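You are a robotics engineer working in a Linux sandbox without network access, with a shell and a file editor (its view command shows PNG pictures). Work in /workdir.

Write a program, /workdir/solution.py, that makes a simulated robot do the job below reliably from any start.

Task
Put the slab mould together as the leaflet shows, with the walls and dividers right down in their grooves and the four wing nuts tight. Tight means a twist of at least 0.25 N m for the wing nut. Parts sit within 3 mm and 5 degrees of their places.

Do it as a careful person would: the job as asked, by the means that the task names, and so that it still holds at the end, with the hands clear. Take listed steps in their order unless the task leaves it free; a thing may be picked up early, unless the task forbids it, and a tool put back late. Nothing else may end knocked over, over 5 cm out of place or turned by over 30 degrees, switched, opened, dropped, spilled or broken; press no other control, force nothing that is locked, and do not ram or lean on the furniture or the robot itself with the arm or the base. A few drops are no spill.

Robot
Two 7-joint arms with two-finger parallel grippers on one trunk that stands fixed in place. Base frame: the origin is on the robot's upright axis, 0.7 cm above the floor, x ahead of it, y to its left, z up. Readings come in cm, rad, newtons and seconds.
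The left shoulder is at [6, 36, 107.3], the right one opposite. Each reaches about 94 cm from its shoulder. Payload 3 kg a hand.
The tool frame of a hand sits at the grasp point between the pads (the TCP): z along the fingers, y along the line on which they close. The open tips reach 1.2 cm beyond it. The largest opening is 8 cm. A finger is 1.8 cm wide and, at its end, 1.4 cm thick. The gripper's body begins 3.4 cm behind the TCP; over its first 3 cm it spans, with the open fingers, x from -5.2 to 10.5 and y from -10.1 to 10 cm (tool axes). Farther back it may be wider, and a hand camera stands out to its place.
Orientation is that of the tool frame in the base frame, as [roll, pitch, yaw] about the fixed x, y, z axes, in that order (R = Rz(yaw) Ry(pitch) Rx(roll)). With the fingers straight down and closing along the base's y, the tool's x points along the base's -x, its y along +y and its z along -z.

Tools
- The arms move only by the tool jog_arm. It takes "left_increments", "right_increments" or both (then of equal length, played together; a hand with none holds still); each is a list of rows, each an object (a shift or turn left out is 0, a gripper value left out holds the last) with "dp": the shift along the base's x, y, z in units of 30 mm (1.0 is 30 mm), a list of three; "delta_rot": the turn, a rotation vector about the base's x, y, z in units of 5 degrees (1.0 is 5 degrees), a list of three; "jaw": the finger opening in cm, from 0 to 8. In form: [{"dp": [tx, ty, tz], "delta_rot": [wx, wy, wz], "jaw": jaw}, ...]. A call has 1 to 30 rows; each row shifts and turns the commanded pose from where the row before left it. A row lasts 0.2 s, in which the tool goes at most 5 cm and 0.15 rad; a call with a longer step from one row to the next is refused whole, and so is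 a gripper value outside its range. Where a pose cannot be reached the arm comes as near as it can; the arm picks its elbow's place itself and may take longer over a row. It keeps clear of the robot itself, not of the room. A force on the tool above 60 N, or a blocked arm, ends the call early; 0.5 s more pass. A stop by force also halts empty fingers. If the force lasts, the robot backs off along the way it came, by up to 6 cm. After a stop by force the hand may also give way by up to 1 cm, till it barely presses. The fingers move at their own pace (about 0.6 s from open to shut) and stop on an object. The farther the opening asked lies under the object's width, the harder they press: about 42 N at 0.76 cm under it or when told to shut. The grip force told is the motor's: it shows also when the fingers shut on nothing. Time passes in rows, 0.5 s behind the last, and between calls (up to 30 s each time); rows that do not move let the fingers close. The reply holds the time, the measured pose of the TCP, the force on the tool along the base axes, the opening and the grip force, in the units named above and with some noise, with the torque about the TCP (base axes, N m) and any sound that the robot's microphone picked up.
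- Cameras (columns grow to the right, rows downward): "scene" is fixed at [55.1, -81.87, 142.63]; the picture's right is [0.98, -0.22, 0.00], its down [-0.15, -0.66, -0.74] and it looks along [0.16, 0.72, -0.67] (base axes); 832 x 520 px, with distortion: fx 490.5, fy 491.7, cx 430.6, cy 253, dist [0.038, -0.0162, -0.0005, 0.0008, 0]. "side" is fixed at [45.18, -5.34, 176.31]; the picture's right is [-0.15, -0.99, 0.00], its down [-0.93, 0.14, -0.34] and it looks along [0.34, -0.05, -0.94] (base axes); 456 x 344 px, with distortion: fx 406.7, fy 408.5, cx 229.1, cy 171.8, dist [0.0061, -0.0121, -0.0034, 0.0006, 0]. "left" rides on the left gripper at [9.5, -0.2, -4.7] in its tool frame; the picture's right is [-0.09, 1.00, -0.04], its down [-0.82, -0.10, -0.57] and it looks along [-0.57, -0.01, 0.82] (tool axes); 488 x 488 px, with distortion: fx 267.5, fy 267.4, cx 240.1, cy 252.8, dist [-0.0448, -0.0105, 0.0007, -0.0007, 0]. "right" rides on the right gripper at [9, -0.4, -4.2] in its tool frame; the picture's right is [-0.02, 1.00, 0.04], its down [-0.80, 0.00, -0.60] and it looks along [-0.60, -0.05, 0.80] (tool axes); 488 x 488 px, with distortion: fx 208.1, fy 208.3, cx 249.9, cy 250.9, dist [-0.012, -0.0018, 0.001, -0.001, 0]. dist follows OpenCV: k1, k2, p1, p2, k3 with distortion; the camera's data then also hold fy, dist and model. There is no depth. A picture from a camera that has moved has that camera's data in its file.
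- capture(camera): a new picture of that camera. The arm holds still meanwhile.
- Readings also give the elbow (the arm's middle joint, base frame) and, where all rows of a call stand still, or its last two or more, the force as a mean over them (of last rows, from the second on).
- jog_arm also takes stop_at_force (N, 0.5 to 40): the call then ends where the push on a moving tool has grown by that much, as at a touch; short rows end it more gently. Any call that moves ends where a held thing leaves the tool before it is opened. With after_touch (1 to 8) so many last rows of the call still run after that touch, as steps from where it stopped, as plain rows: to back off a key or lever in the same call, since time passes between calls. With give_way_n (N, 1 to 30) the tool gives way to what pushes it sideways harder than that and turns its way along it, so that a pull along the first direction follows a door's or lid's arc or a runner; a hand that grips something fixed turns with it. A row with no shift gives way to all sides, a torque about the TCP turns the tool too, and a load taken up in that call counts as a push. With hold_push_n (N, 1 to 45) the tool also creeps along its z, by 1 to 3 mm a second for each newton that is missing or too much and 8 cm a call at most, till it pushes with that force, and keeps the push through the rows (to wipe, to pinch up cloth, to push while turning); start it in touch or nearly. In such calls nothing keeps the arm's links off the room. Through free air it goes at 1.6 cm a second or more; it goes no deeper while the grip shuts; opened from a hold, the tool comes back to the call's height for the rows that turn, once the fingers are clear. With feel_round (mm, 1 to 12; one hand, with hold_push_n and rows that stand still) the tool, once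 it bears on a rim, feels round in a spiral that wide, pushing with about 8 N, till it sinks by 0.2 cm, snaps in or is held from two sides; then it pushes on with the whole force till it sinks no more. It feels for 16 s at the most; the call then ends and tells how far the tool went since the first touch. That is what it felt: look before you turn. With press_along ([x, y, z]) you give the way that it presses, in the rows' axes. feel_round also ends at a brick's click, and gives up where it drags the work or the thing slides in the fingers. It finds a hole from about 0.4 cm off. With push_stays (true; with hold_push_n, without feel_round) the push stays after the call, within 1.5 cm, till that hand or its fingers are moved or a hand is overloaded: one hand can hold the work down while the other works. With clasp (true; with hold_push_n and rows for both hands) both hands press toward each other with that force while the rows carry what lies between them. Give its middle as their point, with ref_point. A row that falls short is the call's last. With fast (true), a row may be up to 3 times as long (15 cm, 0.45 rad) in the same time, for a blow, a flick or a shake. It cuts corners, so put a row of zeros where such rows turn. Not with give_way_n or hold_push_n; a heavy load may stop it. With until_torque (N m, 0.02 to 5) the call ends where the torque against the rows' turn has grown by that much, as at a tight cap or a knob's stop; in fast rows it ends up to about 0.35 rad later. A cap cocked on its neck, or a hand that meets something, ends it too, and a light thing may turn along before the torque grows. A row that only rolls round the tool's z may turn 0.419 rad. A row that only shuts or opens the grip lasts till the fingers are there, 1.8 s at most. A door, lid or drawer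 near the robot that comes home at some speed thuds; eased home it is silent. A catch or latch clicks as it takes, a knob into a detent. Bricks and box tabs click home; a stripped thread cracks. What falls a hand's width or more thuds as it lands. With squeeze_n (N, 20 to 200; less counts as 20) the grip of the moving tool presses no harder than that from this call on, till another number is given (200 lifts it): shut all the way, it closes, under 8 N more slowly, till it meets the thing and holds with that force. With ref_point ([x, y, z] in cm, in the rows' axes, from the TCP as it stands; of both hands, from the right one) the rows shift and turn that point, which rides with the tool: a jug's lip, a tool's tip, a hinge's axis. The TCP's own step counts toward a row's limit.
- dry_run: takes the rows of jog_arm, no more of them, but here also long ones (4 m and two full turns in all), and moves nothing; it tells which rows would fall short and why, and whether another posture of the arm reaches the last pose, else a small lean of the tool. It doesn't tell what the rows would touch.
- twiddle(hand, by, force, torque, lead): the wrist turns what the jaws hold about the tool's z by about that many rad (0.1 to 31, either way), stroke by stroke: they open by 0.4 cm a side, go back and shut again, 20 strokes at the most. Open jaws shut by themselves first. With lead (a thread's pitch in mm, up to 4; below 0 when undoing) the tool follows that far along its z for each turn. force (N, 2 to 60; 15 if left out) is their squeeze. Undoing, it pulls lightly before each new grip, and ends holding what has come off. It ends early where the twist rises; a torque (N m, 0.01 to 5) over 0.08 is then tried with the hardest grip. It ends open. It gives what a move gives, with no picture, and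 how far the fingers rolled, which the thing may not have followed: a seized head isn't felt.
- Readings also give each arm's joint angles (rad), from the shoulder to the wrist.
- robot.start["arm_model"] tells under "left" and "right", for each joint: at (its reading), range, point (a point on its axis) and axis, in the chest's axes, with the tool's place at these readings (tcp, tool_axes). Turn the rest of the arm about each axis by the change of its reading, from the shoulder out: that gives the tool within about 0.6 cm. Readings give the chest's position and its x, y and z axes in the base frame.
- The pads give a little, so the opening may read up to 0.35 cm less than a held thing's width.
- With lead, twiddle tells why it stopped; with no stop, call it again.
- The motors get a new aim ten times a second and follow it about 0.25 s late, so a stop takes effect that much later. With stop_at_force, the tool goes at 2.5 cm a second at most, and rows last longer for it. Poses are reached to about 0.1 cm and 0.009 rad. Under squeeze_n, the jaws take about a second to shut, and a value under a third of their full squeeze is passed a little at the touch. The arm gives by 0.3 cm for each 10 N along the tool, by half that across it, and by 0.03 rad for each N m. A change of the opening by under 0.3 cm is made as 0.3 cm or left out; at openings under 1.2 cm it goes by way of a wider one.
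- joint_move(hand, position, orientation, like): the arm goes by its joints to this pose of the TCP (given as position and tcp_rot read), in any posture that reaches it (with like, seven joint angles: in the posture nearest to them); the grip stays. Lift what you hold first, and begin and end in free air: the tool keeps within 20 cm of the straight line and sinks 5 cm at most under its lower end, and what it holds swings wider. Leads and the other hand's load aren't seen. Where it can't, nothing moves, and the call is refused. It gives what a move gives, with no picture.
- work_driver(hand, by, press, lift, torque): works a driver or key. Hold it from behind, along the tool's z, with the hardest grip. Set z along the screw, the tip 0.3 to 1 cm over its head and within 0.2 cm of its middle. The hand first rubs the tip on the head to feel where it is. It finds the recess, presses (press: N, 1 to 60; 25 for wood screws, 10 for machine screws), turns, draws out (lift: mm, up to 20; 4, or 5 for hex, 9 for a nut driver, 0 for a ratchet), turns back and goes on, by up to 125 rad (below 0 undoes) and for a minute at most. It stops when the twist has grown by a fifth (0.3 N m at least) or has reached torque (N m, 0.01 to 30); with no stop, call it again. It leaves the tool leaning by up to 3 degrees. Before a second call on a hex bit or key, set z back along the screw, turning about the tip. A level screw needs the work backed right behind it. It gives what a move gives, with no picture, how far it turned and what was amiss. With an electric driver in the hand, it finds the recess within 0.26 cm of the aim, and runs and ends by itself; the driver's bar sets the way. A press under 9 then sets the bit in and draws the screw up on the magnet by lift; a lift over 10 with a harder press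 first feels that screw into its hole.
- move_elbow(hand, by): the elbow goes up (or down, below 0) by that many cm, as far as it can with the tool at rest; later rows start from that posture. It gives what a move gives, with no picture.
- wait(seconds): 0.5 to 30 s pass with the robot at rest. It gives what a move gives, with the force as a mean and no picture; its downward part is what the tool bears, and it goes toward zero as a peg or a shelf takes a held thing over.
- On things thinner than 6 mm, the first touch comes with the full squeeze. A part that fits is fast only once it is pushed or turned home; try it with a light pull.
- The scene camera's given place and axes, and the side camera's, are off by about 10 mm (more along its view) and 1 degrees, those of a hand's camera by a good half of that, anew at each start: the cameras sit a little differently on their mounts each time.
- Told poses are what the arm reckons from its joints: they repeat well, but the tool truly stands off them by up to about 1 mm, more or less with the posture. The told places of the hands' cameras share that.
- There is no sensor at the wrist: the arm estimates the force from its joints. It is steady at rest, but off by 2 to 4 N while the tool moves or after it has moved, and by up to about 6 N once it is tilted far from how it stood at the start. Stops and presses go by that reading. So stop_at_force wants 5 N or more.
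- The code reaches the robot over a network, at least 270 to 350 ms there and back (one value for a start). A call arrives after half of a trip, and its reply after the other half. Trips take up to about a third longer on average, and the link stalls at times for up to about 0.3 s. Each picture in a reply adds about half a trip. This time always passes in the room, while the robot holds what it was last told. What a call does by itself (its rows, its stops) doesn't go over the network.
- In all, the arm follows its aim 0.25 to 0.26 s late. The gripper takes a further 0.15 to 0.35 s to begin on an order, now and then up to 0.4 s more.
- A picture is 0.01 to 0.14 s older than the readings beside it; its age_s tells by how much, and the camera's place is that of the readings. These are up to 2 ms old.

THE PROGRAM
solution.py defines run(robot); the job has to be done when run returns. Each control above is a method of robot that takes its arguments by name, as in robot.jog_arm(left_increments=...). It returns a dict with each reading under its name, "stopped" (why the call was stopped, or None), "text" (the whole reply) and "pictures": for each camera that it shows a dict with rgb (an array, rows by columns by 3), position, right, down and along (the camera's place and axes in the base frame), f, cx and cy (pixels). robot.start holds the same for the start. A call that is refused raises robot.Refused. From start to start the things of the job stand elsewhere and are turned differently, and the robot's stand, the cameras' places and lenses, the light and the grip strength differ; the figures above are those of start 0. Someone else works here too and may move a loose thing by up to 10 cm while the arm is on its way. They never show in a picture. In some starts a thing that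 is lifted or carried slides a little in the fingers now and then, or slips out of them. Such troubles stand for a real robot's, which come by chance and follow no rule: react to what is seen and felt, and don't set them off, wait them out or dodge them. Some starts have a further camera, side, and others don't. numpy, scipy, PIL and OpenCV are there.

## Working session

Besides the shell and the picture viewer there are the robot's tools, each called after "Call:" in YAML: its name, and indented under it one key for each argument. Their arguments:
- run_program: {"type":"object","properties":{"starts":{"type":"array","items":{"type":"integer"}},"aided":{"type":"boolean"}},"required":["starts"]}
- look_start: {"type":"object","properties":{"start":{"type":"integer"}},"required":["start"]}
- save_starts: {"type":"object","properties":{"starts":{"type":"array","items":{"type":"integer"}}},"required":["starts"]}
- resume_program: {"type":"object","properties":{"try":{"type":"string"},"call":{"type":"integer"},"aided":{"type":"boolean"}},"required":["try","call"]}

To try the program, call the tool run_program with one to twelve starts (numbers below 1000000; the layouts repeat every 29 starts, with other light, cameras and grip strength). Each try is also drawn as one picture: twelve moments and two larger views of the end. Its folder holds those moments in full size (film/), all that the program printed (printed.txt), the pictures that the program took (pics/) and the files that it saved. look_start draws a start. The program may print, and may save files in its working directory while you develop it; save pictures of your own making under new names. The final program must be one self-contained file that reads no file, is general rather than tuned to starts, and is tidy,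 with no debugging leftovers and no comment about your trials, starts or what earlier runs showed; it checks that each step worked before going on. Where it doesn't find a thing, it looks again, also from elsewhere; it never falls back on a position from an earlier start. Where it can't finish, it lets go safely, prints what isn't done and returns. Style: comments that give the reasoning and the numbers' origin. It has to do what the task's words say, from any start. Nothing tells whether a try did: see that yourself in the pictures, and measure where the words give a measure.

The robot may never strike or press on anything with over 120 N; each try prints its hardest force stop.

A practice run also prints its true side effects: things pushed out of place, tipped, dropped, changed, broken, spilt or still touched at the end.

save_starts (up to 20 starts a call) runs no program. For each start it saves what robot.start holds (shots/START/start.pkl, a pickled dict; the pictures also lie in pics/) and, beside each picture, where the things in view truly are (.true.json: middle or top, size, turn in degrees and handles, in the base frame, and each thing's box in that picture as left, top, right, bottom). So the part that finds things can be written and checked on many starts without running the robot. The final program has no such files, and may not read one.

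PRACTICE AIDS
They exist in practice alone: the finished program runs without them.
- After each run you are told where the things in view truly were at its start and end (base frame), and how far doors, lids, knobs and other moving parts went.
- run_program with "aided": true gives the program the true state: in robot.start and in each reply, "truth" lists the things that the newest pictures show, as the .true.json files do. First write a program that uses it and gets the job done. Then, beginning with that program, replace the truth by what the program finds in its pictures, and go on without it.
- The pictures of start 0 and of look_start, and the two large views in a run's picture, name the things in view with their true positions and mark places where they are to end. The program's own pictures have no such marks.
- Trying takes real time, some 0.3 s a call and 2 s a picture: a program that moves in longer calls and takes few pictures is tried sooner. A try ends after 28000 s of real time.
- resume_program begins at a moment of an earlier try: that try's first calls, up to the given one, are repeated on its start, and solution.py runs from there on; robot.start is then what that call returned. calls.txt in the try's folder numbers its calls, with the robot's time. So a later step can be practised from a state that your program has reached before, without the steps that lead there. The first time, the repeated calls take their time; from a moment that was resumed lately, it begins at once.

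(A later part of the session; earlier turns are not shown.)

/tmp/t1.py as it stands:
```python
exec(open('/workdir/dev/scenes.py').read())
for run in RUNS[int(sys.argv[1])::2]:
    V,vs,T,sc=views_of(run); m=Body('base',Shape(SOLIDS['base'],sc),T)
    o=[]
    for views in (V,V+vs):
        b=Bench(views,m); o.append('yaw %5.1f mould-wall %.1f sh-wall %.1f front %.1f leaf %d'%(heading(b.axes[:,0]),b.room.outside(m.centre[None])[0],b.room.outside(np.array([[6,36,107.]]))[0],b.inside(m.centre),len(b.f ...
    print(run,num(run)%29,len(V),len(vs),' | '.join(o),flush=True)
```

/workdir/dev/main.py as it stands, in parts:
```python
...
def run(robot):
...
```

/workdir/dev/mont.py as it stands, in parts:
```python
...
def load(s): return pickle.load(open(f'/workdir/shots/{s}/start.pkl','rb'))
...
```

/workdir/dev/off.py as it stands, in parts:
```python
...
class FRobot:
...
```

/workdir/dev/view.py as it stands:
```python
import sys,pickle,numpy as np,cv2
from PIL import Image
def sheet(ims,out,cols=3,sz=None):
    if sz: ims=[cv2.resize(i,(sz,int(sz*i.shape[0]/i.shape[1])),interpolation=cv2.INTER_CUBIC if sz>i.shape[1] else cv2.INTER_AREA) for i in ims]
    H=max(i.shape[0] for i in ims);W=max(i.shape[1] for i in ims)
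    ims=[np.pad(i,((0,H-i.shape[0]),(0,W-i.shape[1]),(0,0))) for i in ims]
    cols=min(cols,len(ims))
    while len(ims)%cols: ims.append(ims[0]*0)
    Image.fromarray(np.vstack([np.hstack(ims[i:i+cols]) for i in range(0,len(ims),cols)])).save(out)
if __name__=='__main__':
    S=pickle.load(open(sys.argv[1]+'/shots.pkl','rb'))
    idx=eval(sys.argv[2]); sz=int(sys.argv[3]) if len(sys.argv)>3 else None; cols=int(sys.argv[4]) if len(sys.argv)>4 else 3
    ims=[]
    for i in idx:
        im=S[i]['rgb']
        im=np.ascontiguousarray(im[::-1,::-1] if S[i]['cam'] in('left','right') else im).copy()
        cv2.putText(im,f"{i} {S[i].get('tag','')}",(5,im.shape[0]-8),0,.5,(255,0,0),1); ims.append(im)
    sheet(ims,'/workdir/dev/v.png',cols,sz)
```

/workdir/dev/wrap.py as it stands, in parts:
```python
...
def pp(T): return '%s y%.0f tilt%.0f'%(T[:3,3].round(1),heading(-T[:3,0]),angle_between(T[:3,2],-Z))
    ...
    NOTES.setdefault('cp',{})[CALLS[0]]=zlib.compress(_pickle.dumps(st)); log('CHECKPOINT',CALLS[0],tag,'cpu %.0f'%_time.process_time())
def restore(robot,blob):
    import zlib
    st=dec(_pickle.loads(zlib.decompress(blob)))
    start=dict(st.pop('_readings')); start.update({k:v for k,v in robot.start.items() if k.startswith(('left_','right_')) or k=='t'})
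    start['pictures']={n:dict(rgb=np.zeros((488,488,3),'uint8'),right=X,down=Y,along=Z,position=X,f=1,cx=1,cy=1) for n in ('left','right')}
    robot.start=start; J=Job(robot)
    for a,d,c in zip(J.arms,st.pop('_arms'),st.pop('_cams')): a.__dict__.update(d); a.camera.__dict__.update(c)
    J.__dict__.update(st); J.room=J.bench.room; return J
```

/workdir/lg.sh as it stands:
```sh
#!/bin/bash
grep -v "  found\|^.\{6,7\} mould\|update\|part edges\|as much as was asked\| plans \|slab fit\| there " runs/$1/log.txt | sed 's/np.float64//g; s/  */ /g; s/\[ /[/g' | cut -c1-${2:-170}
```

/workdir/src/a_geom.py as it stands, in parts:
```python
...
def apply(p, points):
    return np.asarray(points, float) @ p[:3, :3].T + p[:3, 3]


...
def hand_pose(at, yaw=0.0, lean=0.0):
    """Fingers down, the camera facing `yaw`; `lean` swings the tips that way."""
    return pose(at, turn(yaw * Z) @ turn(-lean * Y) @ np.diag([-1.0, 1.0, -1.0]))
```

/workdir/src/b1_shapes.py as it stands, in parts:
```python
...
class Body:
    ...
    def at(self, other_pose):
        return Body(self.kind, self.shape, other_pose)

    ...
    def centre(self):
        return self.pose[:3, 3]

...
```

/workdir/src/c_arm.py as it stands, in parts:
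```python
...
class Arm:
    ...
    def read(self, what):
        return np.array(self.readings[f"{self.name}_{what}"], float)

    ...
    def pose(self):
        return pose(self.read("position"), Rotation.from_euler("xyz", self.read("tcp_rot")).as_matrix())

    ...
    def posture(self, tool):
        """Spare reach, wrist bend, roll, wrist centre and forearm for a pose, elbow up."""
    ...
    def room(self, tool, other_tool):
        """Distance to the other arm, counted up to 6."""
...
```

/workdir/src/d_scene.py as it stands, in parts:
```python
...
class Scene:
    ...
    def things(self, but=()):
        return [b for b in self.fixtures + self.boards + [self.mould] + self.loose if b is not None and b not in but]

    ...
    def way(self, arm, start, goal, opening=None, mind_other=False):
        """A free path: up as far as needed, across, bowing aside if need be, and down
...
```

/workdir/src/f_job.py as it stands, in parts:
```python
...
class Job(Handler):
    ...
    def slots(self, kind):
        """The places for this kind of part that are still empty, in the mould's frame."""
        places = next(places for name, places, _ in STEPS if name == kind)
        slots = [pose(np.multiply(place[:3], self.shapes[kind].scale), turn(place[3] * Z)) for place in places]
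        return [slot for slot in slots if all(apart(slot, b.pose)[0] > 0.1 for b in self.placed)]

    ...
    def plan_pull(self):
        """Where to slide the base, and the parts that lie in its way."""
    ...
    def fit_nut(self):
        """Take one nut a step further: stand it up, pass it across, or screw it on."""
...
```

```bash
cd /workdir && ls runs | tail -30; ls dev; cat dev/fit.py dev/at.py dev/calls.py dev/summ.py; df -h /workdir | tail -1
```

```text
020_start49
020_start50
020_start51
020_start52
020_start53
020_start55
020_start56
020_start57
021_start1
022_start29
022_start33
022_start36
022_start40
022_start43
022_start75
022_start77
023_start22
023_start24
024_start100
024_start106
024_start107
024_start112
024_start114
024_start115
024_start87
024_start91
024_start94
024_start96
024_start98
024_start99
at.py
cal.pkl
cal0.py
calls.py
collect1.py
collect2.py
drops.py
e1.py
e2.py
e3.py
e4.py
e5.py
e6.py
e7.py
ed.py
fit.py
geo.py
kin.py
lay.png
lay.py
lib0.py
m0.png
m1.png
m2.png
main.py
meas1.py
meas2.py
meas3.py
mont.py
mount0.pkl
nutpicks.py
nutview.py
off.py
plans.py
plans_dbg.py
scene010_start0.pkl
scene010_start1.pkl
scene010_start10.pkl
scene010_start12.pkl
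scene010_start13.pkl
scene010_start14.pkl
scene010_start16.pkl
scene010_start25.pkl
scene010_start3.pkl
scene010_start4.pkl
scene010_start6.pkl
scene010_start7.pkl
scene014_start11.pkl
scene014_start15.pkl
scene014_start2.pkl
scene014_start8.pkl
scene014_start9.pkl
scene020_start34.pkl
scene020_start46.pkl
scene020_start47.pkl
scene020_start48.pkl
scene020_start49.pkl
scene020_start50.pkl
scene020_start51.pkl
scene020_start52.pkl
scene020_start53.pkl
scene020_start55.pkl
scene020_start56.pkl
scene020_start57.pkl
scene022_start29.pkl
scene022_start33.pkl
scene022_start36.pkl
scene022_start40.pkl
scene022_start43.pkl
scene022_start75.pkl
scene022_start77.pkl
scenes.py
smoke.py
summ.py
t1.py
v.png
v2.png
view.py
vis0.py
wrap.py
x1.py
x2.py
x3.py
x4.py
x5.py
exec(open('/workdir/dev/off.py').read())
def load_run(run):
    V,arms=load_views('/workdir/runs/'+run); N=pickle.load(open('/workdir/runs/'+run+'/shots.pkl','rb'))[1]
    for h in arms: arms[h].mount,arms[h].white=N['arms'][h]
    import zlib
    st=dec(pickle.loads(zlib.decompress(N['cp'][max(N['cp'])])))
    return V,arms,N,st
w=open('/workdir/dev/wrap.py').read(); exec(w[w.index('def enc'):w.index('def checkpoint')])
def fit_of(N,st,V,i):
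    f=next(f for f in N['fits'] if i in [k[0] for k in f[0]])
    for k,t,td in f[0]: V[k].trim=t.copy(); V[k].told=td
    sh=st['shapes']
    solids=[apply(p,c) for k,p in f[4] for c in sh[k].solids]
    return Body(f[1],sh[f[1]],f[2]),Body('base',Shape(sh['base'].solids+solids),f[3]),[V[k[0]] for k in f[0]]
if sys.argv[0].endswith('fit.py'):
    V,arms,N,st=load_run(sys.argv[1]); ims=[]
    for i in eval(sys.argv[2]):
        p,m,_=fit_of(N,st,V,i); ims.append(overlay(V[i],[p,m],k=2))
    cv2.imwrite('/workdir/dev/v.png',np.hstack(ims)[...,::-1])
# at.py run:t run:t ...  -> last picture before time t
exec(open('/workdir/dev/off.py').read())
ims=[]
for a in sys.argv[1:]:
    r,t=a.split(':'); S=pickle.load(open(f'/workdir/runs/{r}/shots.pkl','rb'))[0]
    i=max(i for i,p in enumerate(S) if p['t']<=float(t)); im=np.ascontiguousarray(cv2.imdecode(S[i]['png'],1)[::-1,::-1])
    cv2.putText(im,f"{r} #{i} {S[i]['t']}",(5,480),0,.5,(255,0,0),1); ims.append(im)
sheet(ims,'/workdir/dev/v.png',3)
# calls.py RUN t0 t1 [arm]
import sys,pickle,numpy as np,re
exec(open('/workdir/src/a_geom.py').read()); np.set_printoptions(suppress=True,precision=2,linewidth=220)
C=pickle.load(open(f'/workdir/runs/{sys.argv[1]}/shots.pkl','rb'))[1]['calls']
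for c in C:
    if float(sys.argv[2])<=c[1]<=float(sys.argv[3]) and c[2] in (sys.argv[4:] or ('left','right')):
        T=c[6]; print(re.sub(' +',' ',' '.join(map(str,(c[0],c[1],c[2][0],c[3],''.join(f'{k[:4]}{v}' for k,v in c[4].items()),T[:3,3],'y%.0f t%.0f'%(heading(-T[:3,0]),angle_between(T[:3,2],-Z)),'q',c[7].round(1),'w',c[9],'F',c[10],(c[5] or '')[11:18])))))
import sys,re
for run in sys.argv[1:]:
    out=[]
    for l in open(f'/workdir/runs/{run}/log.txt'):
        l=re.sub(r'\s+',' ',l).replace('[ ','[').replace(' ]',']').strip(); t,_,r=l.partition(' ')
        n=[float(x) for x in re.findall(r'-?\d+\.?\d*',r)]
        if r.startswith('pick'): w=r.split(); out.append('\n %s %s %s%s off%.0f t%.0f:'%(t[:-2],w[1][0].upper(),w[2][0],w[3][0],n[5],n[4]))
        elif r.startswith('hover'): out.append('h')
        elif r.startswith('entered'): out.append('E(%.1f,%.1f)'%tuple(n[:2]))
        elif r.startswith('pressed'): out.append('P%.2f'%n[0])
        elif r.startswith('eased'): out.append('e%.2f'%n[0])
        elif r.startswith('SEATED'): out.append('OK(%.2f,%.2f,%.2f)'%tuple(n[:3]))
        elif r.startswith('TROUBLE'): out.append('!!'+re.sub(r'stopped in row \d+ \(\w+ hand\): |; the commanded.*','',r[8:])[:75])
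        elif r.startswith(('shove','aside','set down','DONE','handover','NUT','SWING','FINAL')): out.append('<'+r[:60]+'>')
        elif 'Error' in l: out.append(l)
    print('==',run,' '.join(out).replace('0.','.'))
/dev/vda        252G  5.8G   76G   8% /
```

View /workdir/start0/pics/000_scene.png

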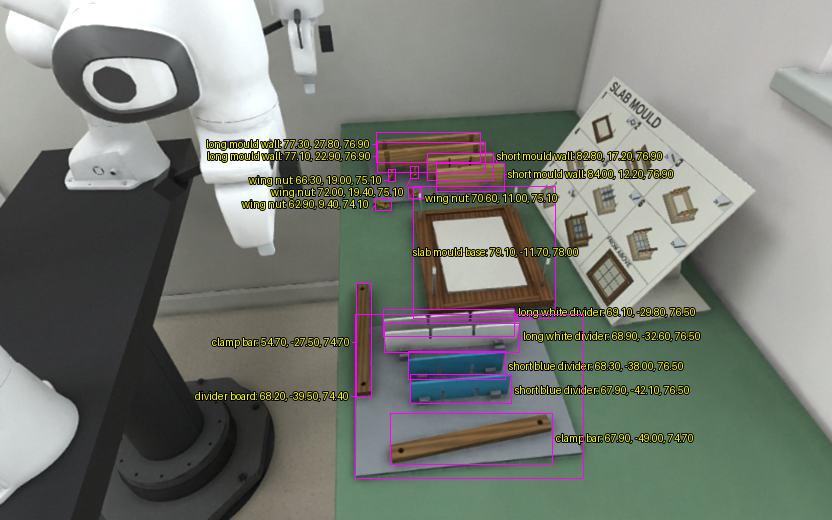

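```bash
cd /workdir && cat dev/off.py dev/t1.py; python3 dev/summ.py 024_start112 024_start115 024_start106 024_start114 024_start91
```

```text
"""offline helpers: load recorded shots into the program's own classes"""
import sys,glob,pickle,time,os
sys.path.insert(0,'/workdir/dev')
from view import sheet
from lay import things
for f in sorted(glob.glob('/workdir/src/*.py')): exec(compile(open(f).read(),f,'exec'))
np.set_printoptions(suppress=True,precision=3,linewidth=200)
class FArm:
    def __init__(s,name): s.name=name; s.mount=np.zeros(6); s.white=np.full(3,.6); s.side=1 if name=='left' else -1
def load_views(path):
    S=pickle.load(open(path+'/shots.pkl','rb'))
    if isinstance(S,tuple): S=S[0]
    arms={n:FArm(n) for n in ('left','right')}; V=[]
    for p in S:
        if p['cam'] not in arms: V.append(None); continue
        if 'png' in p: p['rgb']=cv2.imdecode(p['png'],1)
        hands=gripper(pose(p['tcp'],p['R']),p.get('jaw',8))[:2]
        if 'other' in p: hands+=gripper(*p['other'])
        v=View(p,arms[p['cam']],hands); v.tag=p.get('tag',''); v.pic=p; V.append(v)
    return V,arms
KIND={'slab':'base','long m':'long wall','short m':'short wall','long w':'white divider','short b':'blue divider','clamp':'clamp bar','wing':'wing nut'}
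def kind_of(t): return next((v for k,v in KIND.items() if t['name'].startswith(k)),None)
def overlay(v,bodies,others=None,k=2,crop=None,meas=True):
    im=cv2.resize((v.light**(1/2.2)*255).astype('uint8'),None,fx=k,fy=k,interpolation=cv2.INTER_CUBIC)
    for b in bodies:
        P,u,n,g=v.edges(b,others if others is not None else bodies)
        if not len(P): continue
        d,w=v.offsets(u,n,3)
        for q,dd,ww in zip(u,d,w):
            x,y=np.rint((q+.5)*k-.5).astype(int); im[y:y+1+(k>2),x:x+1+(k>2)]=(0,255,0) if abs(dd)<1 and ww>.2 else (255,0,0)
    if crop:
        c=((v.project(crop[0])+.5)*k).astype(int).clip(crop[1]*k,im.shape[0]-crop[1]*k); im=im[c[1]-crop[1]*k:c[1]+crop[1]*k,c[0]-crop[1]*k:c[0]+crop[1]*k]
    return np.ascontiguousarray(im[::-1,::-1])
NOTES={}
def log(*a): print(' '.join('%.2f'%x if isinstance(x,(float,np.floating)) else str(x) for x in a))
def pp(T): return '%s y%.0f tilt%.0f'%(T[:3,3].round(1),heading(-T[:3,0]),angle_between(T[:3,2],-Z))
class FRobot:
    def __init__(s,n): s.start=pickle.load(open(f'/workdir/shots/{n%29}/start.pkl','rb'))
exec(open('/workdir/dev/off.py').read())
np.set_printoptions(precision=2)
for s in list(range(0,29,3))+[58,1000]:
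    T=things(s); base=next(t for t in T if t['name'].startswith('slab')); sc=max(base['size'])/29.6
    for nm,ks in (('wall board',('long wall','short wall')),('divider board',('white divider','blue divider'))):
        b=next((t for t in T if t['name']==nm),None)
        if not b: continue
        P=pose(b['middle'],turn(b['turn']*Z))
        print(s,nm[:4],'%.3f'%sc,np.array(b['size'])/sc,b['turn'],[(apply(inverse(P),t['middle'])[:2]/sc).round(1).tolist() for t in T if kind_of(t) in ks])
== 024_start112 
 321 L lw off-1 t0: !!the left hand did not arrive: the held thing left the tool <shove long wall 15.10 ('[59.8 29.8 78.] y-83 tilt0', array([> 
 454 L lw off0 t0: h h h h E(.3,.4) E(1.0,.6) P-.27 OK(-.49,-2.09,-.46) !!the long wall is not in its place 
 554 R lw off1 t0: !!the fingers met something above the long wall 
 599 L lw off0 t0: !!the left hand did not arrive: the held thing left the tool 
 640 L lw off-0 t0: !!the long wall has moved 
 746 L lw off0 t0: h h h h E(.3,.5) E(.7,.4) P.10 OK(-.03,-.27,.20) !!the long wall is not in its place 
 864 R lw off0 t0: h h h h !!row 1 steps farther than a row can; nothing moved <set down [63.9 -6.5 79.9] y-7 tilt1 left .62 [.4 2.5 .3]> 
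 942 R lw off-0 t0: !!the right hand did not arrive: the held thing left the tool !!no long wall is to be seen if self.troubles>MAX_TROUBLES: raise RuntimeError('too many troubles') #D RuntimeError: too many troubles
== 024_start115 
 243 L lw off0 t0: !!the left hand did not arrive: the held thing left the tool 
 276 L lw off0 t0: h h E(.6,.7) P-.07 OK(-.04,.08,-.05) !!no long wall is to be seen !!no long wall is to be seen !!no long wall is to be seen !!no long wall is to be seen !!no long wall is to be seen !!no long wall is to be seen !!no long wall is to be seen !!no long wall is to be seen if self.troubles>MAX_TROUBLES: raise RuntimeError('too many troubles') #D RuntimeError: too many troubles
== 024_start106 
 234 L lw off0 t0: h h E(.5,.6) P-.07 OK(.03,.03,-.00) 
 303 L lw off4 t0: h h E(.4,.6) P.01 OK(-.01,-.01,.00) 
 369 L sw off0 t0: h h E(.6,.8) P-.08 OK(-.06,.08,.04) 
 435 L sw off-1 t10: h h E(.7,.7) P.09 OK(-.02,-.04,-.01) 
 509 R wd off0 t0: h h E(.6,.8) P.03 OK(.04,.06,-.05) 
 570 R wd off0 t0: h h E(.6,.7) P.05 OK(.04,.04,.03) 
 631 R bd off0 t0: h h E(.6,.6) P.03 OK(.04,.03,.02) 
 692 R bd off0 t0: h h E(.8,.7) P.02 OK(-.04,.03,.03) 
 754 R cb off-4 t0: h h E(.7,.7) P-.00 OK(.02,.05,-.00) 
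 815 R cb off0 t0: h h E(.8,.7) P.22 e-.00 P-.00 OK(-.01,.01,.02) 
 895 L wn off0 t0: !!no free way for the right hand !!no free way for the right hand !!no free way for the right hand !!no free way for the right hand !!no free way for the right hand !!no free way for the right hand !!no free way for the right hand !!no free way for the right hand !!no free way for the right hand if self.troubles>MAX_TROUBLES: raise RuntimeError('too many troubles') #D RuntimeError: too many troubles
== 024_start114 
 242 L lw off0 t0: !!the left hand did not arrive: the held thing left the tool 
 284 L lw off0 t0: h h E(.6,.6) P-.18 OK(-.06,-.14,-.33) 
 373 L lw off0 t0: <set down [68.4 -6.4 8.6] y15 tilt0 left -.27 [-.5 -.9 .> 
 438 R lw off-0 t0: h h h E(.4,.5) P-.05 OK(.02,.10,.03) 
 503 L sw off4 t10: h h E(.6,.7) P.11 OK(-.02,.03,-.03) 
 567 L sw off-6 t10: h h E(.8,.9) P-.17 OK(.13,.00,-.01) 
 639 R wd off0 t0: h h E(.6,.7) P.07 OK(-.02,-.07,.08) 
 705 R wd off0 t0: h h E(.8,.6) P.10 OK(.03,-.05,.08) 
 768 R bd off0 t0: h h E(.7,.7) P.03 OK(.02,-.07,-.05) 
 833 R bd off0 t0: h h E(.7,.8) P.06 OK(.05,-.03,-.08) 
 896 R cb off-1 t0: h h E(.6,.2) E(.8,.9) P.61 e-.01 P-.06 OK(-.19,.02,-.03) 
 974 R cb off-4 t0: h h h E(.1,.3) E(.1,.3) E(.1,.3) h h h h E(.6,.2) E(.8,.8) P.71 e.09 P.09 OK(-.02,.02,-.03) 
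 1104 L wn off0 t0: !!the left hand did not arrive: the held thing left the tool <aside wing nut to [71. 37.05 75.49] [-.11 .49 .87] [7.6 > 
 1145 L wn off-0 t10: <set down [7.7 36.5 76.9] y-120 tilt60 left .06 [1.7 -.8 -> 
 1192 L wn off0 t0: <aside wing nut to [78.5 22.05 75.75] [-.2 .98 .] [78.6 22> 
 1348 L wn off-0 t10: <set down [78.6 22.4 76.5] y-15 tilt10 left .02 [1.3 -.4 1.> 
 1389 L wn off0 t0: <aside wing nut to [69.5 22.05 75.75] [.22 .98 .] [69.2 21> 
 1556 L wn off0 t0: <set down [69.2 21.9 76.3] y-30 tilt0 left -.03 [.8 -1.1 .> <aside wing nut to [75.5 35.55 75.5] [.04 .61 .79] [74.7 3> 
 1608 L wn off0 t26: <set down [74.8 35.2 76.2] y-152 tilt51 left .03 [1.8 -.6 1> 
 1664 L wn off0 t0: <aside wing nut to [74. 35.55 75.47] [-.1 .41 .91] [73.4 3> 
 1808 L wn off-0 t15: <set down [73.5 35.4 76.1] y-150 tilt50 left -.01 [1.3 -1.1 > 
 1861 L wn off0 t0: <set down [59.6 -13.1 84.] y-74 tilt0 left .17 [.3 -.7 1.2> 
 1909 L wn off0 t0: <set down [59.6 -13.1 84.] y-74 tilt0 left .20 [-.7 -2.1 1.> 
 1961 R wn off0 t0: <set down [59.6 -13. 84.] y106 tilt0 left .19 [-1.6 -2.3 3.3> 
 1997 R wn off0 t0: <set down [59.7 -13.1 83.9] y91 tilt0 left .12 [-.7 -2.2 .> 
 2033 R wn off0 t0: <set down [59.7 -13.2 84.] y121 tilt0 left .19 [-.1 -1.6 .> 
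 2070 L wn off0 t0: <set down [59.7 -13.1 84.] y-89 tilt0 left .18 [1.9 -1.1 .9> 
 2124 R wn off0 t0: <set down [59.7 -13.2 83.9] y106 tilt0 left .12 [1.7 -3.8 2.> 
 2164 L wn off0 t0: <set down [59.7 -13.1 83.9] y-59 tilt0 left .04 [-.4 -.7 0> 
 2199 L wn off0 t0: <set down [59.6 -13.1 84.1] y-74 tilt0 left .22 [1. -.7 2.3> 
 2243 R wn off0 t0: <set down [59.7 -13.1 84.] y91 tilt0 left .22 [-.9 -.7 1.6> 
 2277 R wn off0 t0: <set down [59.7 -13.1 84.] y121 tilt0 left .13 [.4 -.6 2.]> 
 2313 L wn off0 t0: <set down [59.7 -13.1 84.] y-89 tilt0 left .15 [.6 -1.2 .6> 
 2356 L wn off0 t0: <set down [59.7 -13.1 84.] y-59 tilt0 left .24 [.6 -.4 1.3> 
 2395 L wn off0 t0: <set down [59.6 -13.1 84.] y-74 tilt0 left .14 [-.4 -.5 .> 
 2447 R wn off0 t0: <set down [59.7 -13.1 84.] y106 tilt0 left .11 [1.3 -1.9 -.> 
 2482 L wn off0 t0: <set down [59.6 -13.1 84.] y-89 tilt0 left .08 [1.1 -.3 1.2> 
 2526 L wn off0 t0: <set down [59.7 -13.1 84.] y-59 tilt0 left .21 [.6 -.7 .8> 
 2561 R wn off0 t0: <set down [59.6 -13.1 84.] y91 tilt0 left .20 [-2. -2.9 2.]> 
 2603 R wn off0 t0: <set down [59.7 -13.2 84.] y122 tilt0 left .08 [.1 -2.4 1.2> 
 2644 L wn off-0 t0: <set down [59.6 -13.2 83.8] y-74 tilt0 left -.03 [1.5 .1 .> 
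 2694 R wn off0 t0: <set down [59.6 -13.1 83.9] y106 tilt0 left .10 [-.6 -2.2 2> 
 2728 L wn off0 t0: <set down [59.7 -13.2 83.9] y-89 tilt0 left .15 [2.1 -.5 -0> 
 2772 R wn off0 t0: <set down [59.6 -13.1 84.] y91 tilt0 left .20 [-.1 -2. 1.]> 
 2815 R wn off0 t0: <set down [59.6 -13.1 84.] y121 tilt0 left .13 [-.4 -1.6 .> 
 2850 L wn off0 t0: <set down [59.7 -13.1 84.] y-59 tilt0 left .18 [.5 -.3 .7> 
 2901 R wn off0 t0: <set down [59.7 -13.1 84.] y106 tilt0 left .06 [.8 -2.1 1.8> 
 2946 L wn off0 t0: <set down [59.7 -13.1 84.1] y-74 tilt0 left .21 [. -1.3 2.6> 
 2987 L wn off0 t0: <set down [59.6 -13.2 84.] y-89 tilt0 left .08 [-.1 -.2 1.> 
 3032 R wn off0 t0: <set down [59.6 -13.1 84.] y91 tilt0 left .22 [-1.2 -3.3 .8> 
 3078 L wn off0 t0: <set down [59.6 -13.1 83.9] y-59 tilt0 left .07 [1.3 -1. 1.]> 
 3120 R wn off0 t0: <set down [59.6 -13.1 84.1] y121 tilt0 left .25 [.3 -.8 1.> 
 3163 R wn off0 t0: <set down [59.6 -13.1 84.] y106 tilt0 left .06 [-.8 -1.9 .> 
 3208 L wn off0 t0: <set down [59.7 -13.1 84.1] y-74 tilt0 left .20 [-.1 -1. .> 
 3244 L wn off0 t0: <set down [59.7 -13.1 84.] y-89 tilt0 left .14 [-.1 -.5 .> 
 3279 L wn off0 t0: <set down [59.6 -13.1 84.1] y-59 tilt0 left .20 [.7 -.8 .> 
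 3315 L wn off0 t0: <set down [59.7 -13.1 83.8] y-74 tilt0 left .01 [.1 -.4 -0> 
 3358 R wn off0 t0: <set down [59.6 -13.1 83.9] y91 tilt0 left .13 [-1.1 -2.8 2.> 
 3392 R wn off0 t0: <set down [59.7 -13.1 83.9] y121 tilt0 left .05 [-.4 -1.1 0> 
 3427 R wn off0 t0: <set down [59.6 -13.1 84.] y106 tilt0 left .19 [-1.1 .6 1.2> 
 3461 L wn off0 t0: <set down [59.7 -13.1 84.] y-89 tilt0 left .17 [1.3 -.2 1.2> 
 3503 R wn off0 t0: <set down [59.6 -13.1 84.1] y91 tilt0 left .26 [-1.2 -2.4 2.> 
 3546 R wn off0 t0: <set down [59.6 -13.1 84.] y121 tilt0 left .18 [. -1.8 .6]> 
 3582 L wn off0 t0: <set down [59.7 -13.1 84.] y-59 tilt0 left .25 [1. -.8 .6]> 
 3635 R wn off0 t0: <set down [59.7 -13.1 83.9] y106 tilt0 left .09 [-.4 -1.4 2> 
 3677 L wn off0 t0: <set down [59.6 -13.1 84.] y-74 tilt0 left .12 [.7 -.7 .7> 
 3728 L wn off0 t0: <set down [59.6 -13.2 84.1] y-89 tilt0 left .22 [.1 -1.4 .> 
 3774 R wn off0 t0: <set down [59.7 -13.1 84.1] y91 tilt0 left .28 [-1.3 -2.2 1.> 
 3816 L wn off0 t0: <set down [59.7 -13.1 84.] y-59 tilt0 left .14 [. -.3 1.4]> 
 3860 R wn off0 t0: <set down [59.7 -13. 84.1] y121 tilt0 left .24 [-.7 -2.6 1.> 
 3906 R wn off0 t0: <set down [59.7 -13.1 84.1] y106 tilt0 left .25 [-.8 -1.4 1> 
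 3949 L wn off0 t0: <set down [59.7 -13.1 84.1] y-74 tilt0 left .21 [.3 -1.4 -0>
== 024_start91 
 235 L lw off0 t0: h h E(.6,.6) P-.10 OK(-.07,.05,-.04) 
 301 L lw off0 t0: h h E(.6,.4) P-.03 OK(-.04,-.02,.01) 
 366 L sw off-3 t0: h h E(.7,.7) P-.05 OK(.02,-.01,-.01) 
 429 L sw off1 t10: h h E(.7,.6) P.09 OK(.04,-.06,-.02) 
 501 R wd off0 t0: h h E(.8,.7) P.13 OK(-.02,-.00,.12) 
 566 R wd off0 t0: h h E(.7,.7) P.06 OK(-.06,.02,.06) <shove blue divider 7.67 ('[81.9 -27.8 79.6] y89 tilt0', arra> 
 703 R bd off-4 t0: h h E(.6,.7) P.06 OK(-.03,-.04,.04) 
 772 R bd off0 t0: !!the blue divider has moved 
 880 R bd off0 t0: h h E(.8,.7) P.03 OK(.03,-.01,-.03) 
 944 R cb off0 t0: h h E(.7,.8) P-.11 OK(-.06,-.03,-.05) 
 1001 R cb off0 t0: h h E(.5,.7) P.70 e.03 P.04 OK(-.10,.03,-.02) 
 1069 L wn off0 t0: <aside wing nut to [7.13 39. 76.95] [-. .5 .87] [7.1 38.> 
 1230 L wn off-0 t10: !!the wing nut slipped out of the fingers <aside wing nut to [76.13 27. 76.93] [.07 .42 .91] [76.1 2> 
 1285 L wn off0 t15: <set down [76.1 27.5 77.4] y90 tilt50 left -.14 [.5 .6 3.8> 
 1328 L wn off0 t0: <aside wing nut to [76.13 33. 76.94] [-.15 .48 .87] [75.7 > 
 1475 L wn off-0 t10: !!the fingers missed the wing nut <aside wing nut to [74.63 33. 76.96] [-.03 .57 .82] [73.8 > 
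 1529 L wn off-0 t31: <set down [73.9 32.6 77.4] y-148 tilt49 left -.10 [-.3 2.3 > 
 1582 L wn off0 t0: !!no wing nut is to be seen !!no wing nut is to be seen !!no wing nut is to be seen !!no wing nut is to be seen !!no wing nut is to be seen !!no wing nut is to be seen if self.troubles>MAX_TROUBLES: raise RuntimeError('too many troubles') #D RuntimeError: too many troubles
```

```bash
cd /workdir && ./lg.sh 024_start106 200 | sed -n '/ 895\./,$p' | head -40; ./lg.sh 024_start114 200 | grep -n "pull" ; cat dev/plans.py
```

```text
 895.0 nut fit 0.78 (array([0.02, -0.01, -0.03]), array([0., 0., 1.]))
 895.0 pick left wing nut [63.3 18.6 76.3] y-16 tilt0 off [0. 0. 0.4] open 2.83 cost 1.71
 907.5 left 0.01 grip 1.29 span 1.43 dz -0.01 [0.8 -0.8 1. ]
 919.7 stud [-0.06 0.01 -0.09] 0.86
 925.7 on stud -0.45 [-0.1 0.6 1.1]
 928.7 turned -0.50 [-2. 3. 6.2] [-0.01 0.42 -0.16] 1.29
 930.7 pulled 0.01 [-0.3 -0.7 -7.1] 1.29
 941.4 stroke 180 of 180 [0.01 -0.04 -0.01] 1.33 1.29 [0.5 0.5 0.8] [-0.12 0.11 -0.27]
 949.8 stroke 360 of 180 [-0.04 -0.04 -0.1 ] 1.29 1.29 [0.8 -1.4 0.8] [0.04 0.15 -0.27]
 958.5 stroke 540 of 179 [-0.02 -0.03 -0.07] 1.29 1.29 [0.5 -0.1 0.8] [0.05 0.22 -0.21]
 966.7 stroke 720 of 180 [-0.07 -0.05 -0.08] 1.29 1.29 [-0.5 1. 1.1] [-0.02 0.16 -0.18]
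 975.1 stroke 900 of 179 [-0.05 -0.04 -0.06] 1.29 1.29 [0.2 1.5 1.9] [0. -0.07 -0.26]
 983.6 stroke 1080 of 180 [-0.02 -0.06 0. ] 1.25 1.25 [0.9 1.9 -0.3] [-0.14 0.2 -0.24]
 991.8 stroke 1260 of 179 [-0.07 -0.04 -0.05] 1.25 1.25 [-3.8 3.6 2.6] [0.11 0.06 -0.43]
1001.4 stroke 1441 of 180 [-0.02 -0.03 -0.09] 1.25 1.25 [0.3 0.8 1.3] [-0.07 0.04 -0.25]
1010.9 stroke 1621 of 179 [-0.08 -0.03 -0.09] 1.29 1.29 [-2. 2.1 1.1] [0.03 0.03 -0.29]
1014.3 CHECKPOINT 446 nut_step cpu 85
1014.3 elbow left 0.78 0.71 1
1021.3 TROUBLE no free way for the right hand
1021.3 CHECKPOINT 447 nut_step cpu 86
1021.3 TROUBLE no free way for the right hand
1021.3 CHECKPOINT 447 nut_step cpu 86
1021.3 TROUBLE no free way for the right hand
1021.3 CHECKPOINT 447 nut_step cpu 86
1021.3 TROUBLE no free way for the right hand
1021.3 CHECKPOINT 447 nut_step cpu 87
1021.3 TROUBLE no free way for the right hand
1021.3 CHECKPOINT 447 nut_step cpu 87
1021.3 TROUBLE no free way for the right hand
1021.3 CHECKPOINT 447 nut_step cpu 88
1021.3 TROUBLE no free way for the right hand
1021.3 CHECKPOINT 447 nut_step cpu 88
1021.3 TROUBLE no free way for the right hand
1021.3 CHECKPOINT 447 nut_step cpu 88
1021.3 TROUBLE no free way for the right hand
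1021.3 Traceback (most recent call last):
 File "solution.py", line 2125, in persist
 step()
 ~~~~^^
 File "solution.py", line 2134, in nut_step
6: 145.2 CHECKPOINT 60 pull_base cpu 20
7: 145.2 pull [82.28 -10.45] -> [68.28 -6.45] spin 10.00 cost 5.42 beyond 1.00 inside 8.78 []
8: 200.5 pulled None [array([4. , 0.2, 0.3]), array([0. , -2.2, 0.7])]
202:1228.3 pulled 0.00 [0. -1.3 -7.6] 1.25
226:1423.2 pulled 0.04 [-0.8 0.5 -4.8] 1.25
263:1695.8 pulled 0.00 [4.6 -0.5 -3.1] 1.25
# plays the whole job on paper for each layout
exec(open('/workdir/dev/scenes.py').read())
for run in [r for r in RUNS if num(r)%29 in eval(sys.argv[1])]:
    s=num(run); J,_,vs=scene(run); t=time.time(); O=[]
    def log(*a):
        if a[0]=='pull': O.append('pull(c%.1f b%.1f%s)'%(a[7],a[9],''.join(' '+k for k in a[-1])))
        if a[0]=='shove': O.append('SHOVE%.0f'%a[2])
    checkpoint=lambda *a:0; MAX_TROUBLES=0
    J.look_at=lambda arm,sights:[v for v in vs if v.arm.name==arm.name]; J.update=lambda v:0; J.inspect=lambda *a:0; J.park=lambda a:0
    def pick(p):
        tool=p.part.pose@p.grasp; O.append('%s:%s%.0f'%(p.part.kind[:2],p.arm.name[0],p.cost))
        if p.part.pose[2,2]<.9: O[-1]+='/%.0f/%.0f'%(angle_between(tool[:3,2],-Z),angle_between((p.goal@p.grasp)[:3,2],-Z))
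        if not J.way(p.arm,J.rest(p.arm),shifted(tool,(p.part.corners[:,2].max()+2.5-tool[2,3])*Z),8): O.append('NOWAY1')
        J.loose.remove(p.part); p.arm.load=p.part.at(inverse(p.grasp))
        if not J.way(p.arm,tool,shifted(p.goal,2*Z)@p.grasp,p.opening-.5): O.append('NOWAY2')
    def set_down(arm,goal):
        part=arm.load.at(goal); arm.load=None; O.append('>%.0f(%.0f,%.0f)'%(angle_between(goal[:3,2],Z),J.bench.inside(goal[:3,3]),goal[2,3]-J.bench.height))
        if goal[2,2]>.7: part.pose=pose((*goal[:2,3],part.corners[:,2].min()-part.shape.low[2]),turn(swing(goal[:3,2],Z))@goal[:3,:3])
        if goal[2,2]<.5 and os.environ.get('TOPPLE'): part.pose=pose(goal[:3,3]-.13*Z*(goal[2,2]>-.2),turn(heading(goal[:3,0])*Z)@turn(115*X))
        J.loose.append(part)
    def insert(arm,slot): J.add_to_mould(arm.load.kind,slot); arm.load=None
    def do_shove(arm,part,a,b): d=(b-a)[:3,3]; part.pose=shifted(part.pose,d-.7*unit(d)); O.append(str(d[:2].round()))
    J.pick,J.set_down,J.insert,J.push_along=pick,set_down,insert,do_shove; J.start_nut=J.let_go_of_nut=J.travel=lambda *a:0; J.screw=lambda *a,**k:0
    Arm.lift=Arm.slide=lambda *a,**k:0; Arm.lower=lambda *a,**k:0
    try:
        for _ in range(5):
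            g,bl=J.plan_pull()
            if not bl: break
            J.move_aside(bl[:1],[J.mould.at(between(J.mould.pose,g,sh)) for sh in (.5,1)])
        J.mould.pose=g
        for kind,_,_ in STEPS:
            for i in range(20):
                if not J.slots(kind): break
                if len(sys.argv)>2 and kind!='wing nut':
                    J.loose.remove(next(b for b in J.loose if b.kind==kind)); J.add_to_mould(kind,J.slots(kind)[0]); continue
                J.fit_nut() if kind=='wing nut' else J.fit_slab(kind)
            else: raise Trouble('LOOP')
    except Trouble as e: O.append('TROUBLE '+str(e))
    print(s%29,' '.join(O),'%.0fs'%(time.time()-t),flush=True)
    if len(sys.argv)>3:
        im=np.full((420,420,3),255,'uint8'); c=J.mould.centre[:2]+(0,16)
        px=lambda P:np.int32((c-np.asarray(P)[...,:2])[...,::-1]*8+210)
        for b in J.things():
            if b.kind!='room':
                for so in b.shape.solids: cv2.polylines(im,[cv2.convexHull(px(apply(b.pose,so)))],1,(255,0,0) if b.kind=='wing nut' else (0,0,0))
        cv2.putText(im,str(s%29),(5,20),0,.7,(0,0,255),2); IMS=globals().get('IMS',[])+[im]; sheet(IMS,'/workdir/dev/v.png',3)
        for b in J.loose:
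            if b.kind=='wing nut': print('   ',b.centre-J.bench.height*Z,b.pose[:3,2],'gap %.1f'%b.gap([J.mould],9),'best',sorted([round(float(J.hand_gap(J.arms[0],b.pose@g,span(b,g)+.4,b)),2) for c,g in grasps(b) if strain(J.arms[0],b.pose@g)<99])[-5:])
```

```bash
cd /workdir && cat dev/scenes.py; cat > dev/cp.py <<'EOF'
"""J=at_checkpoint(run,call): the program's state offline"""
exec(open('/workdir/dev/off.py').read())
import zlib,pickle as _pickle
w=open('/workdir/dev/wrap.py').read(); exec(w[w.index('def enc'):w.index('def checkpoint')]); exec(w[w.index('def restore'):])
checkpoint=lambda *a:0
def at_checkpoint(run,call=None):
    N=pickle.load(open('/workdir/runs/'+run+'/shots.pkl','rb'))[1]
    r=FRobot(int(run.split('start')[1])); r.start={}; r.Refused=KeyError
    return restore(r,N['cp'][call if call is not None else max(N['cp'])])
EOF
cat > dev/t1.py <<'EOF'
exec(open('/workdir/dev/cp.py').read())
J=at_checkpoint('024_start106',447)
L,R=J.arms
print(pp(L.pose),pp(R.pose),[(b.kind,b.centre) for b in J.loose])
def tr(arm,goal,opening=None):
    print('travel',arm.name,pp(goal),arm.room(goal,arm.other.pose),arm.room(arm.pose,arm.other.pose), J.way(arm,arm.pose,goal,8) is not None); raise SystemExit
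J.travel=tr
J.fit_nut()
EOF
OMP_NUM_THREADS=1 python3 dev/t1.py
```

```text
# recorded surveys of all layouts; scene(run) gives a Job without a robot
import sys,zlib; _a=sys.argv; sys.argv=['x']
exec(open('/workdir/dev/fit.py').read()); sys.argv=_a
cal=pickle.load(open('/workdir/dev/cal.pkl','rb')); _log=log
RUNS=sorted(['010_start%d'%s for s in {k[0] for k in cal}]+[os.path.basename(r) for r in glob.glob('/workdir/runs/020_*')]+['014_start%d'%s for s in (2,8,9,11,15)],key=lambda r:int(r.split('start')[1])%29)
RUNS=[r for r in RUNS if r!='020_start48']+['022_start77']
num=lambda r:int(r.split('start')[1])
def views_of(run):
    s=num(run)
    if run.startswith('010'):
        V,arms=load_views(f'/workdir/runs/{run}'); V=[v for v in V if v]
        for h in arms: arms[h].mount,T,sc,arms[h].white=cal[s,h]
        return [v for v in V if v.tag!='survey'],[v for v in V if v.tag=='survey'],T,sc
    V,arms,N,_=load_run(run); st=dec(pickle.loads(zlib.decompress(N['cp'][sorted(N['cp'])[3 if run=='014_start11' else 1]])))
    V=[v for v in V if (182.4 if run=='014_start11' else 0)<v.pic['t']<=st['_readings']['t']]; n=next(i for i,v in enumerate(V) if v.arm.name=='right')+6
    while V[n-1].arm.name=='left' or np.linalg.norm(V[n-1].project(st['mould'].centre)-(244,180))>110: n-=1
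    return V[:n],V[n:],st['mould'].pose,st['shapes']['base'].scale
def scene(run,fresh=False,find=True):
    global log
    V,vs,T,sc=views_of(run); J=Job(FRobot(num(run))); f=f'/workdir/dev/scene{run}.pkl'
    if fresh or not os.path.exists(f):
        J.shapes={k:Shape(SOLIDS[k],sc,.25 if k=='wing nut' else .5) for k in SIZES}; J.mould=Body('base',J.shapes['base'],T)
        J.bench=Bench(V+vs,J.mould); J.fixtures=J.bench.fixtures; J.room=J.bench.room; J.boards=J.bench.boards(vs,J.mould)
        if not find: return J,V,vs
        l,log=log,lambda *a:0; J.update(vs); log=l
        pickle.dump(enc({k:v for k,v in J.__dict__.items() if k not in ('robot','arms')}),open(f,'wb'))
    J.__dict__.update(dec(pickle.load(open(f,'rb'))))
    return J,V,vs
[47.  34.  99.3] y0 tilt0 [ 45.  -50.   99.3] y0 tilt1 [('wing nut', array([66.783, 14.448, 75.567])), ('wing nut', array([58.681, 13.593, 75.94 ])), ('wing nut', array([58.748, 18.786, 75.911]))]
travel right [59.5 19.1 88.4] y-30 tilt6 1.2071803290110186 6.0 True
```

```bash
cd /workdir && cat >> dev/cp.py <<'EOF'
def draw(J,extra=(),k=7,c=None):
    im=np.full((560,760,3),255,'uint8'); c=J.mould.centre[:2] if c is None else c
    px=lambda P:np.int32((c-np.asarray(P)[...,:2])[...,::-1]*k+(380,280))
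    for b in J.things()+list(extra):
        for so in b.shape.solids: cv2.polylines(im,[cv2.convexHull(px(apply(b.pose,so)))],1,(255,0,0) if b in extra else (0,0,0))
    return im
EOF
cat > dev/t1.py <<'EOF'
exec(open('/workdir/dev/cp.py').read())
J=at_checkpoint('024_start114')
L,R=J.arms
for b in J.placed:
    if b.kind=='wing nut': print(apply(J.mould.pose,b.centre))
for s in J.slots('wing nut'):
    p=(J.mould.pose@s)[:3,3]
    print('free',p,[(a.name,[round(float(a.posture(hand_pose(p+h*Z))[0]),2) for h in (0,1.6,4,6,10.6)]) for a in J.arms])
J=at_checkpoint('024_start114',60)
g,bl=J.plan_pull()
cv2.imwrite('dev/v.png',draw(J,[J.mould.at(g)]))
EOF
OMP_NUM_THREADS=1 python3 dev/t1.py; ls runs/024_start114 runs/024_start114/film; cat runs/024_start114/printed.txt | tail -30 | cut -c1-300
```

```text
[ 61.243 -18.651  83.444]
[55.838  0.123 83.444]
[76.444  6.055 83.444]
free [ 81.849 -12.719  83.444] [('left', [-9.46, -9.41, -9.4, -9.45, -9.74]), ('right', [1.32, 1.38, 1.39, 1.34, 1.0])]
pull [ 82.279 -10.452] -> [68.279 -6.452] spin 10.00 cost 5.42 beyond 1.00 inside 8.78 []
runs/024_start114:
calls.txt
film
film.png
log.txt
pics
printed.txt
shots.pkl
solution.py

runs/024_start114/film:
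00_0s.png
01_86s.png
02_177s.png
03_371s.png
04_729s.png
05_1004s.png
06_1380s.png
07_1700s.png
08_2327s.png
09_3173s.png
10_3520s.png
11_3970s.png
Trying again: the left hand did not arrive: stopped in row 6 (left hand): the held thing left the tool; the commanded pose is now the measured one
Trying again: the left hand did not arrive: stopped in row 7 (left hand): the held thing left the tool; the commanded pose is now the measured one
```

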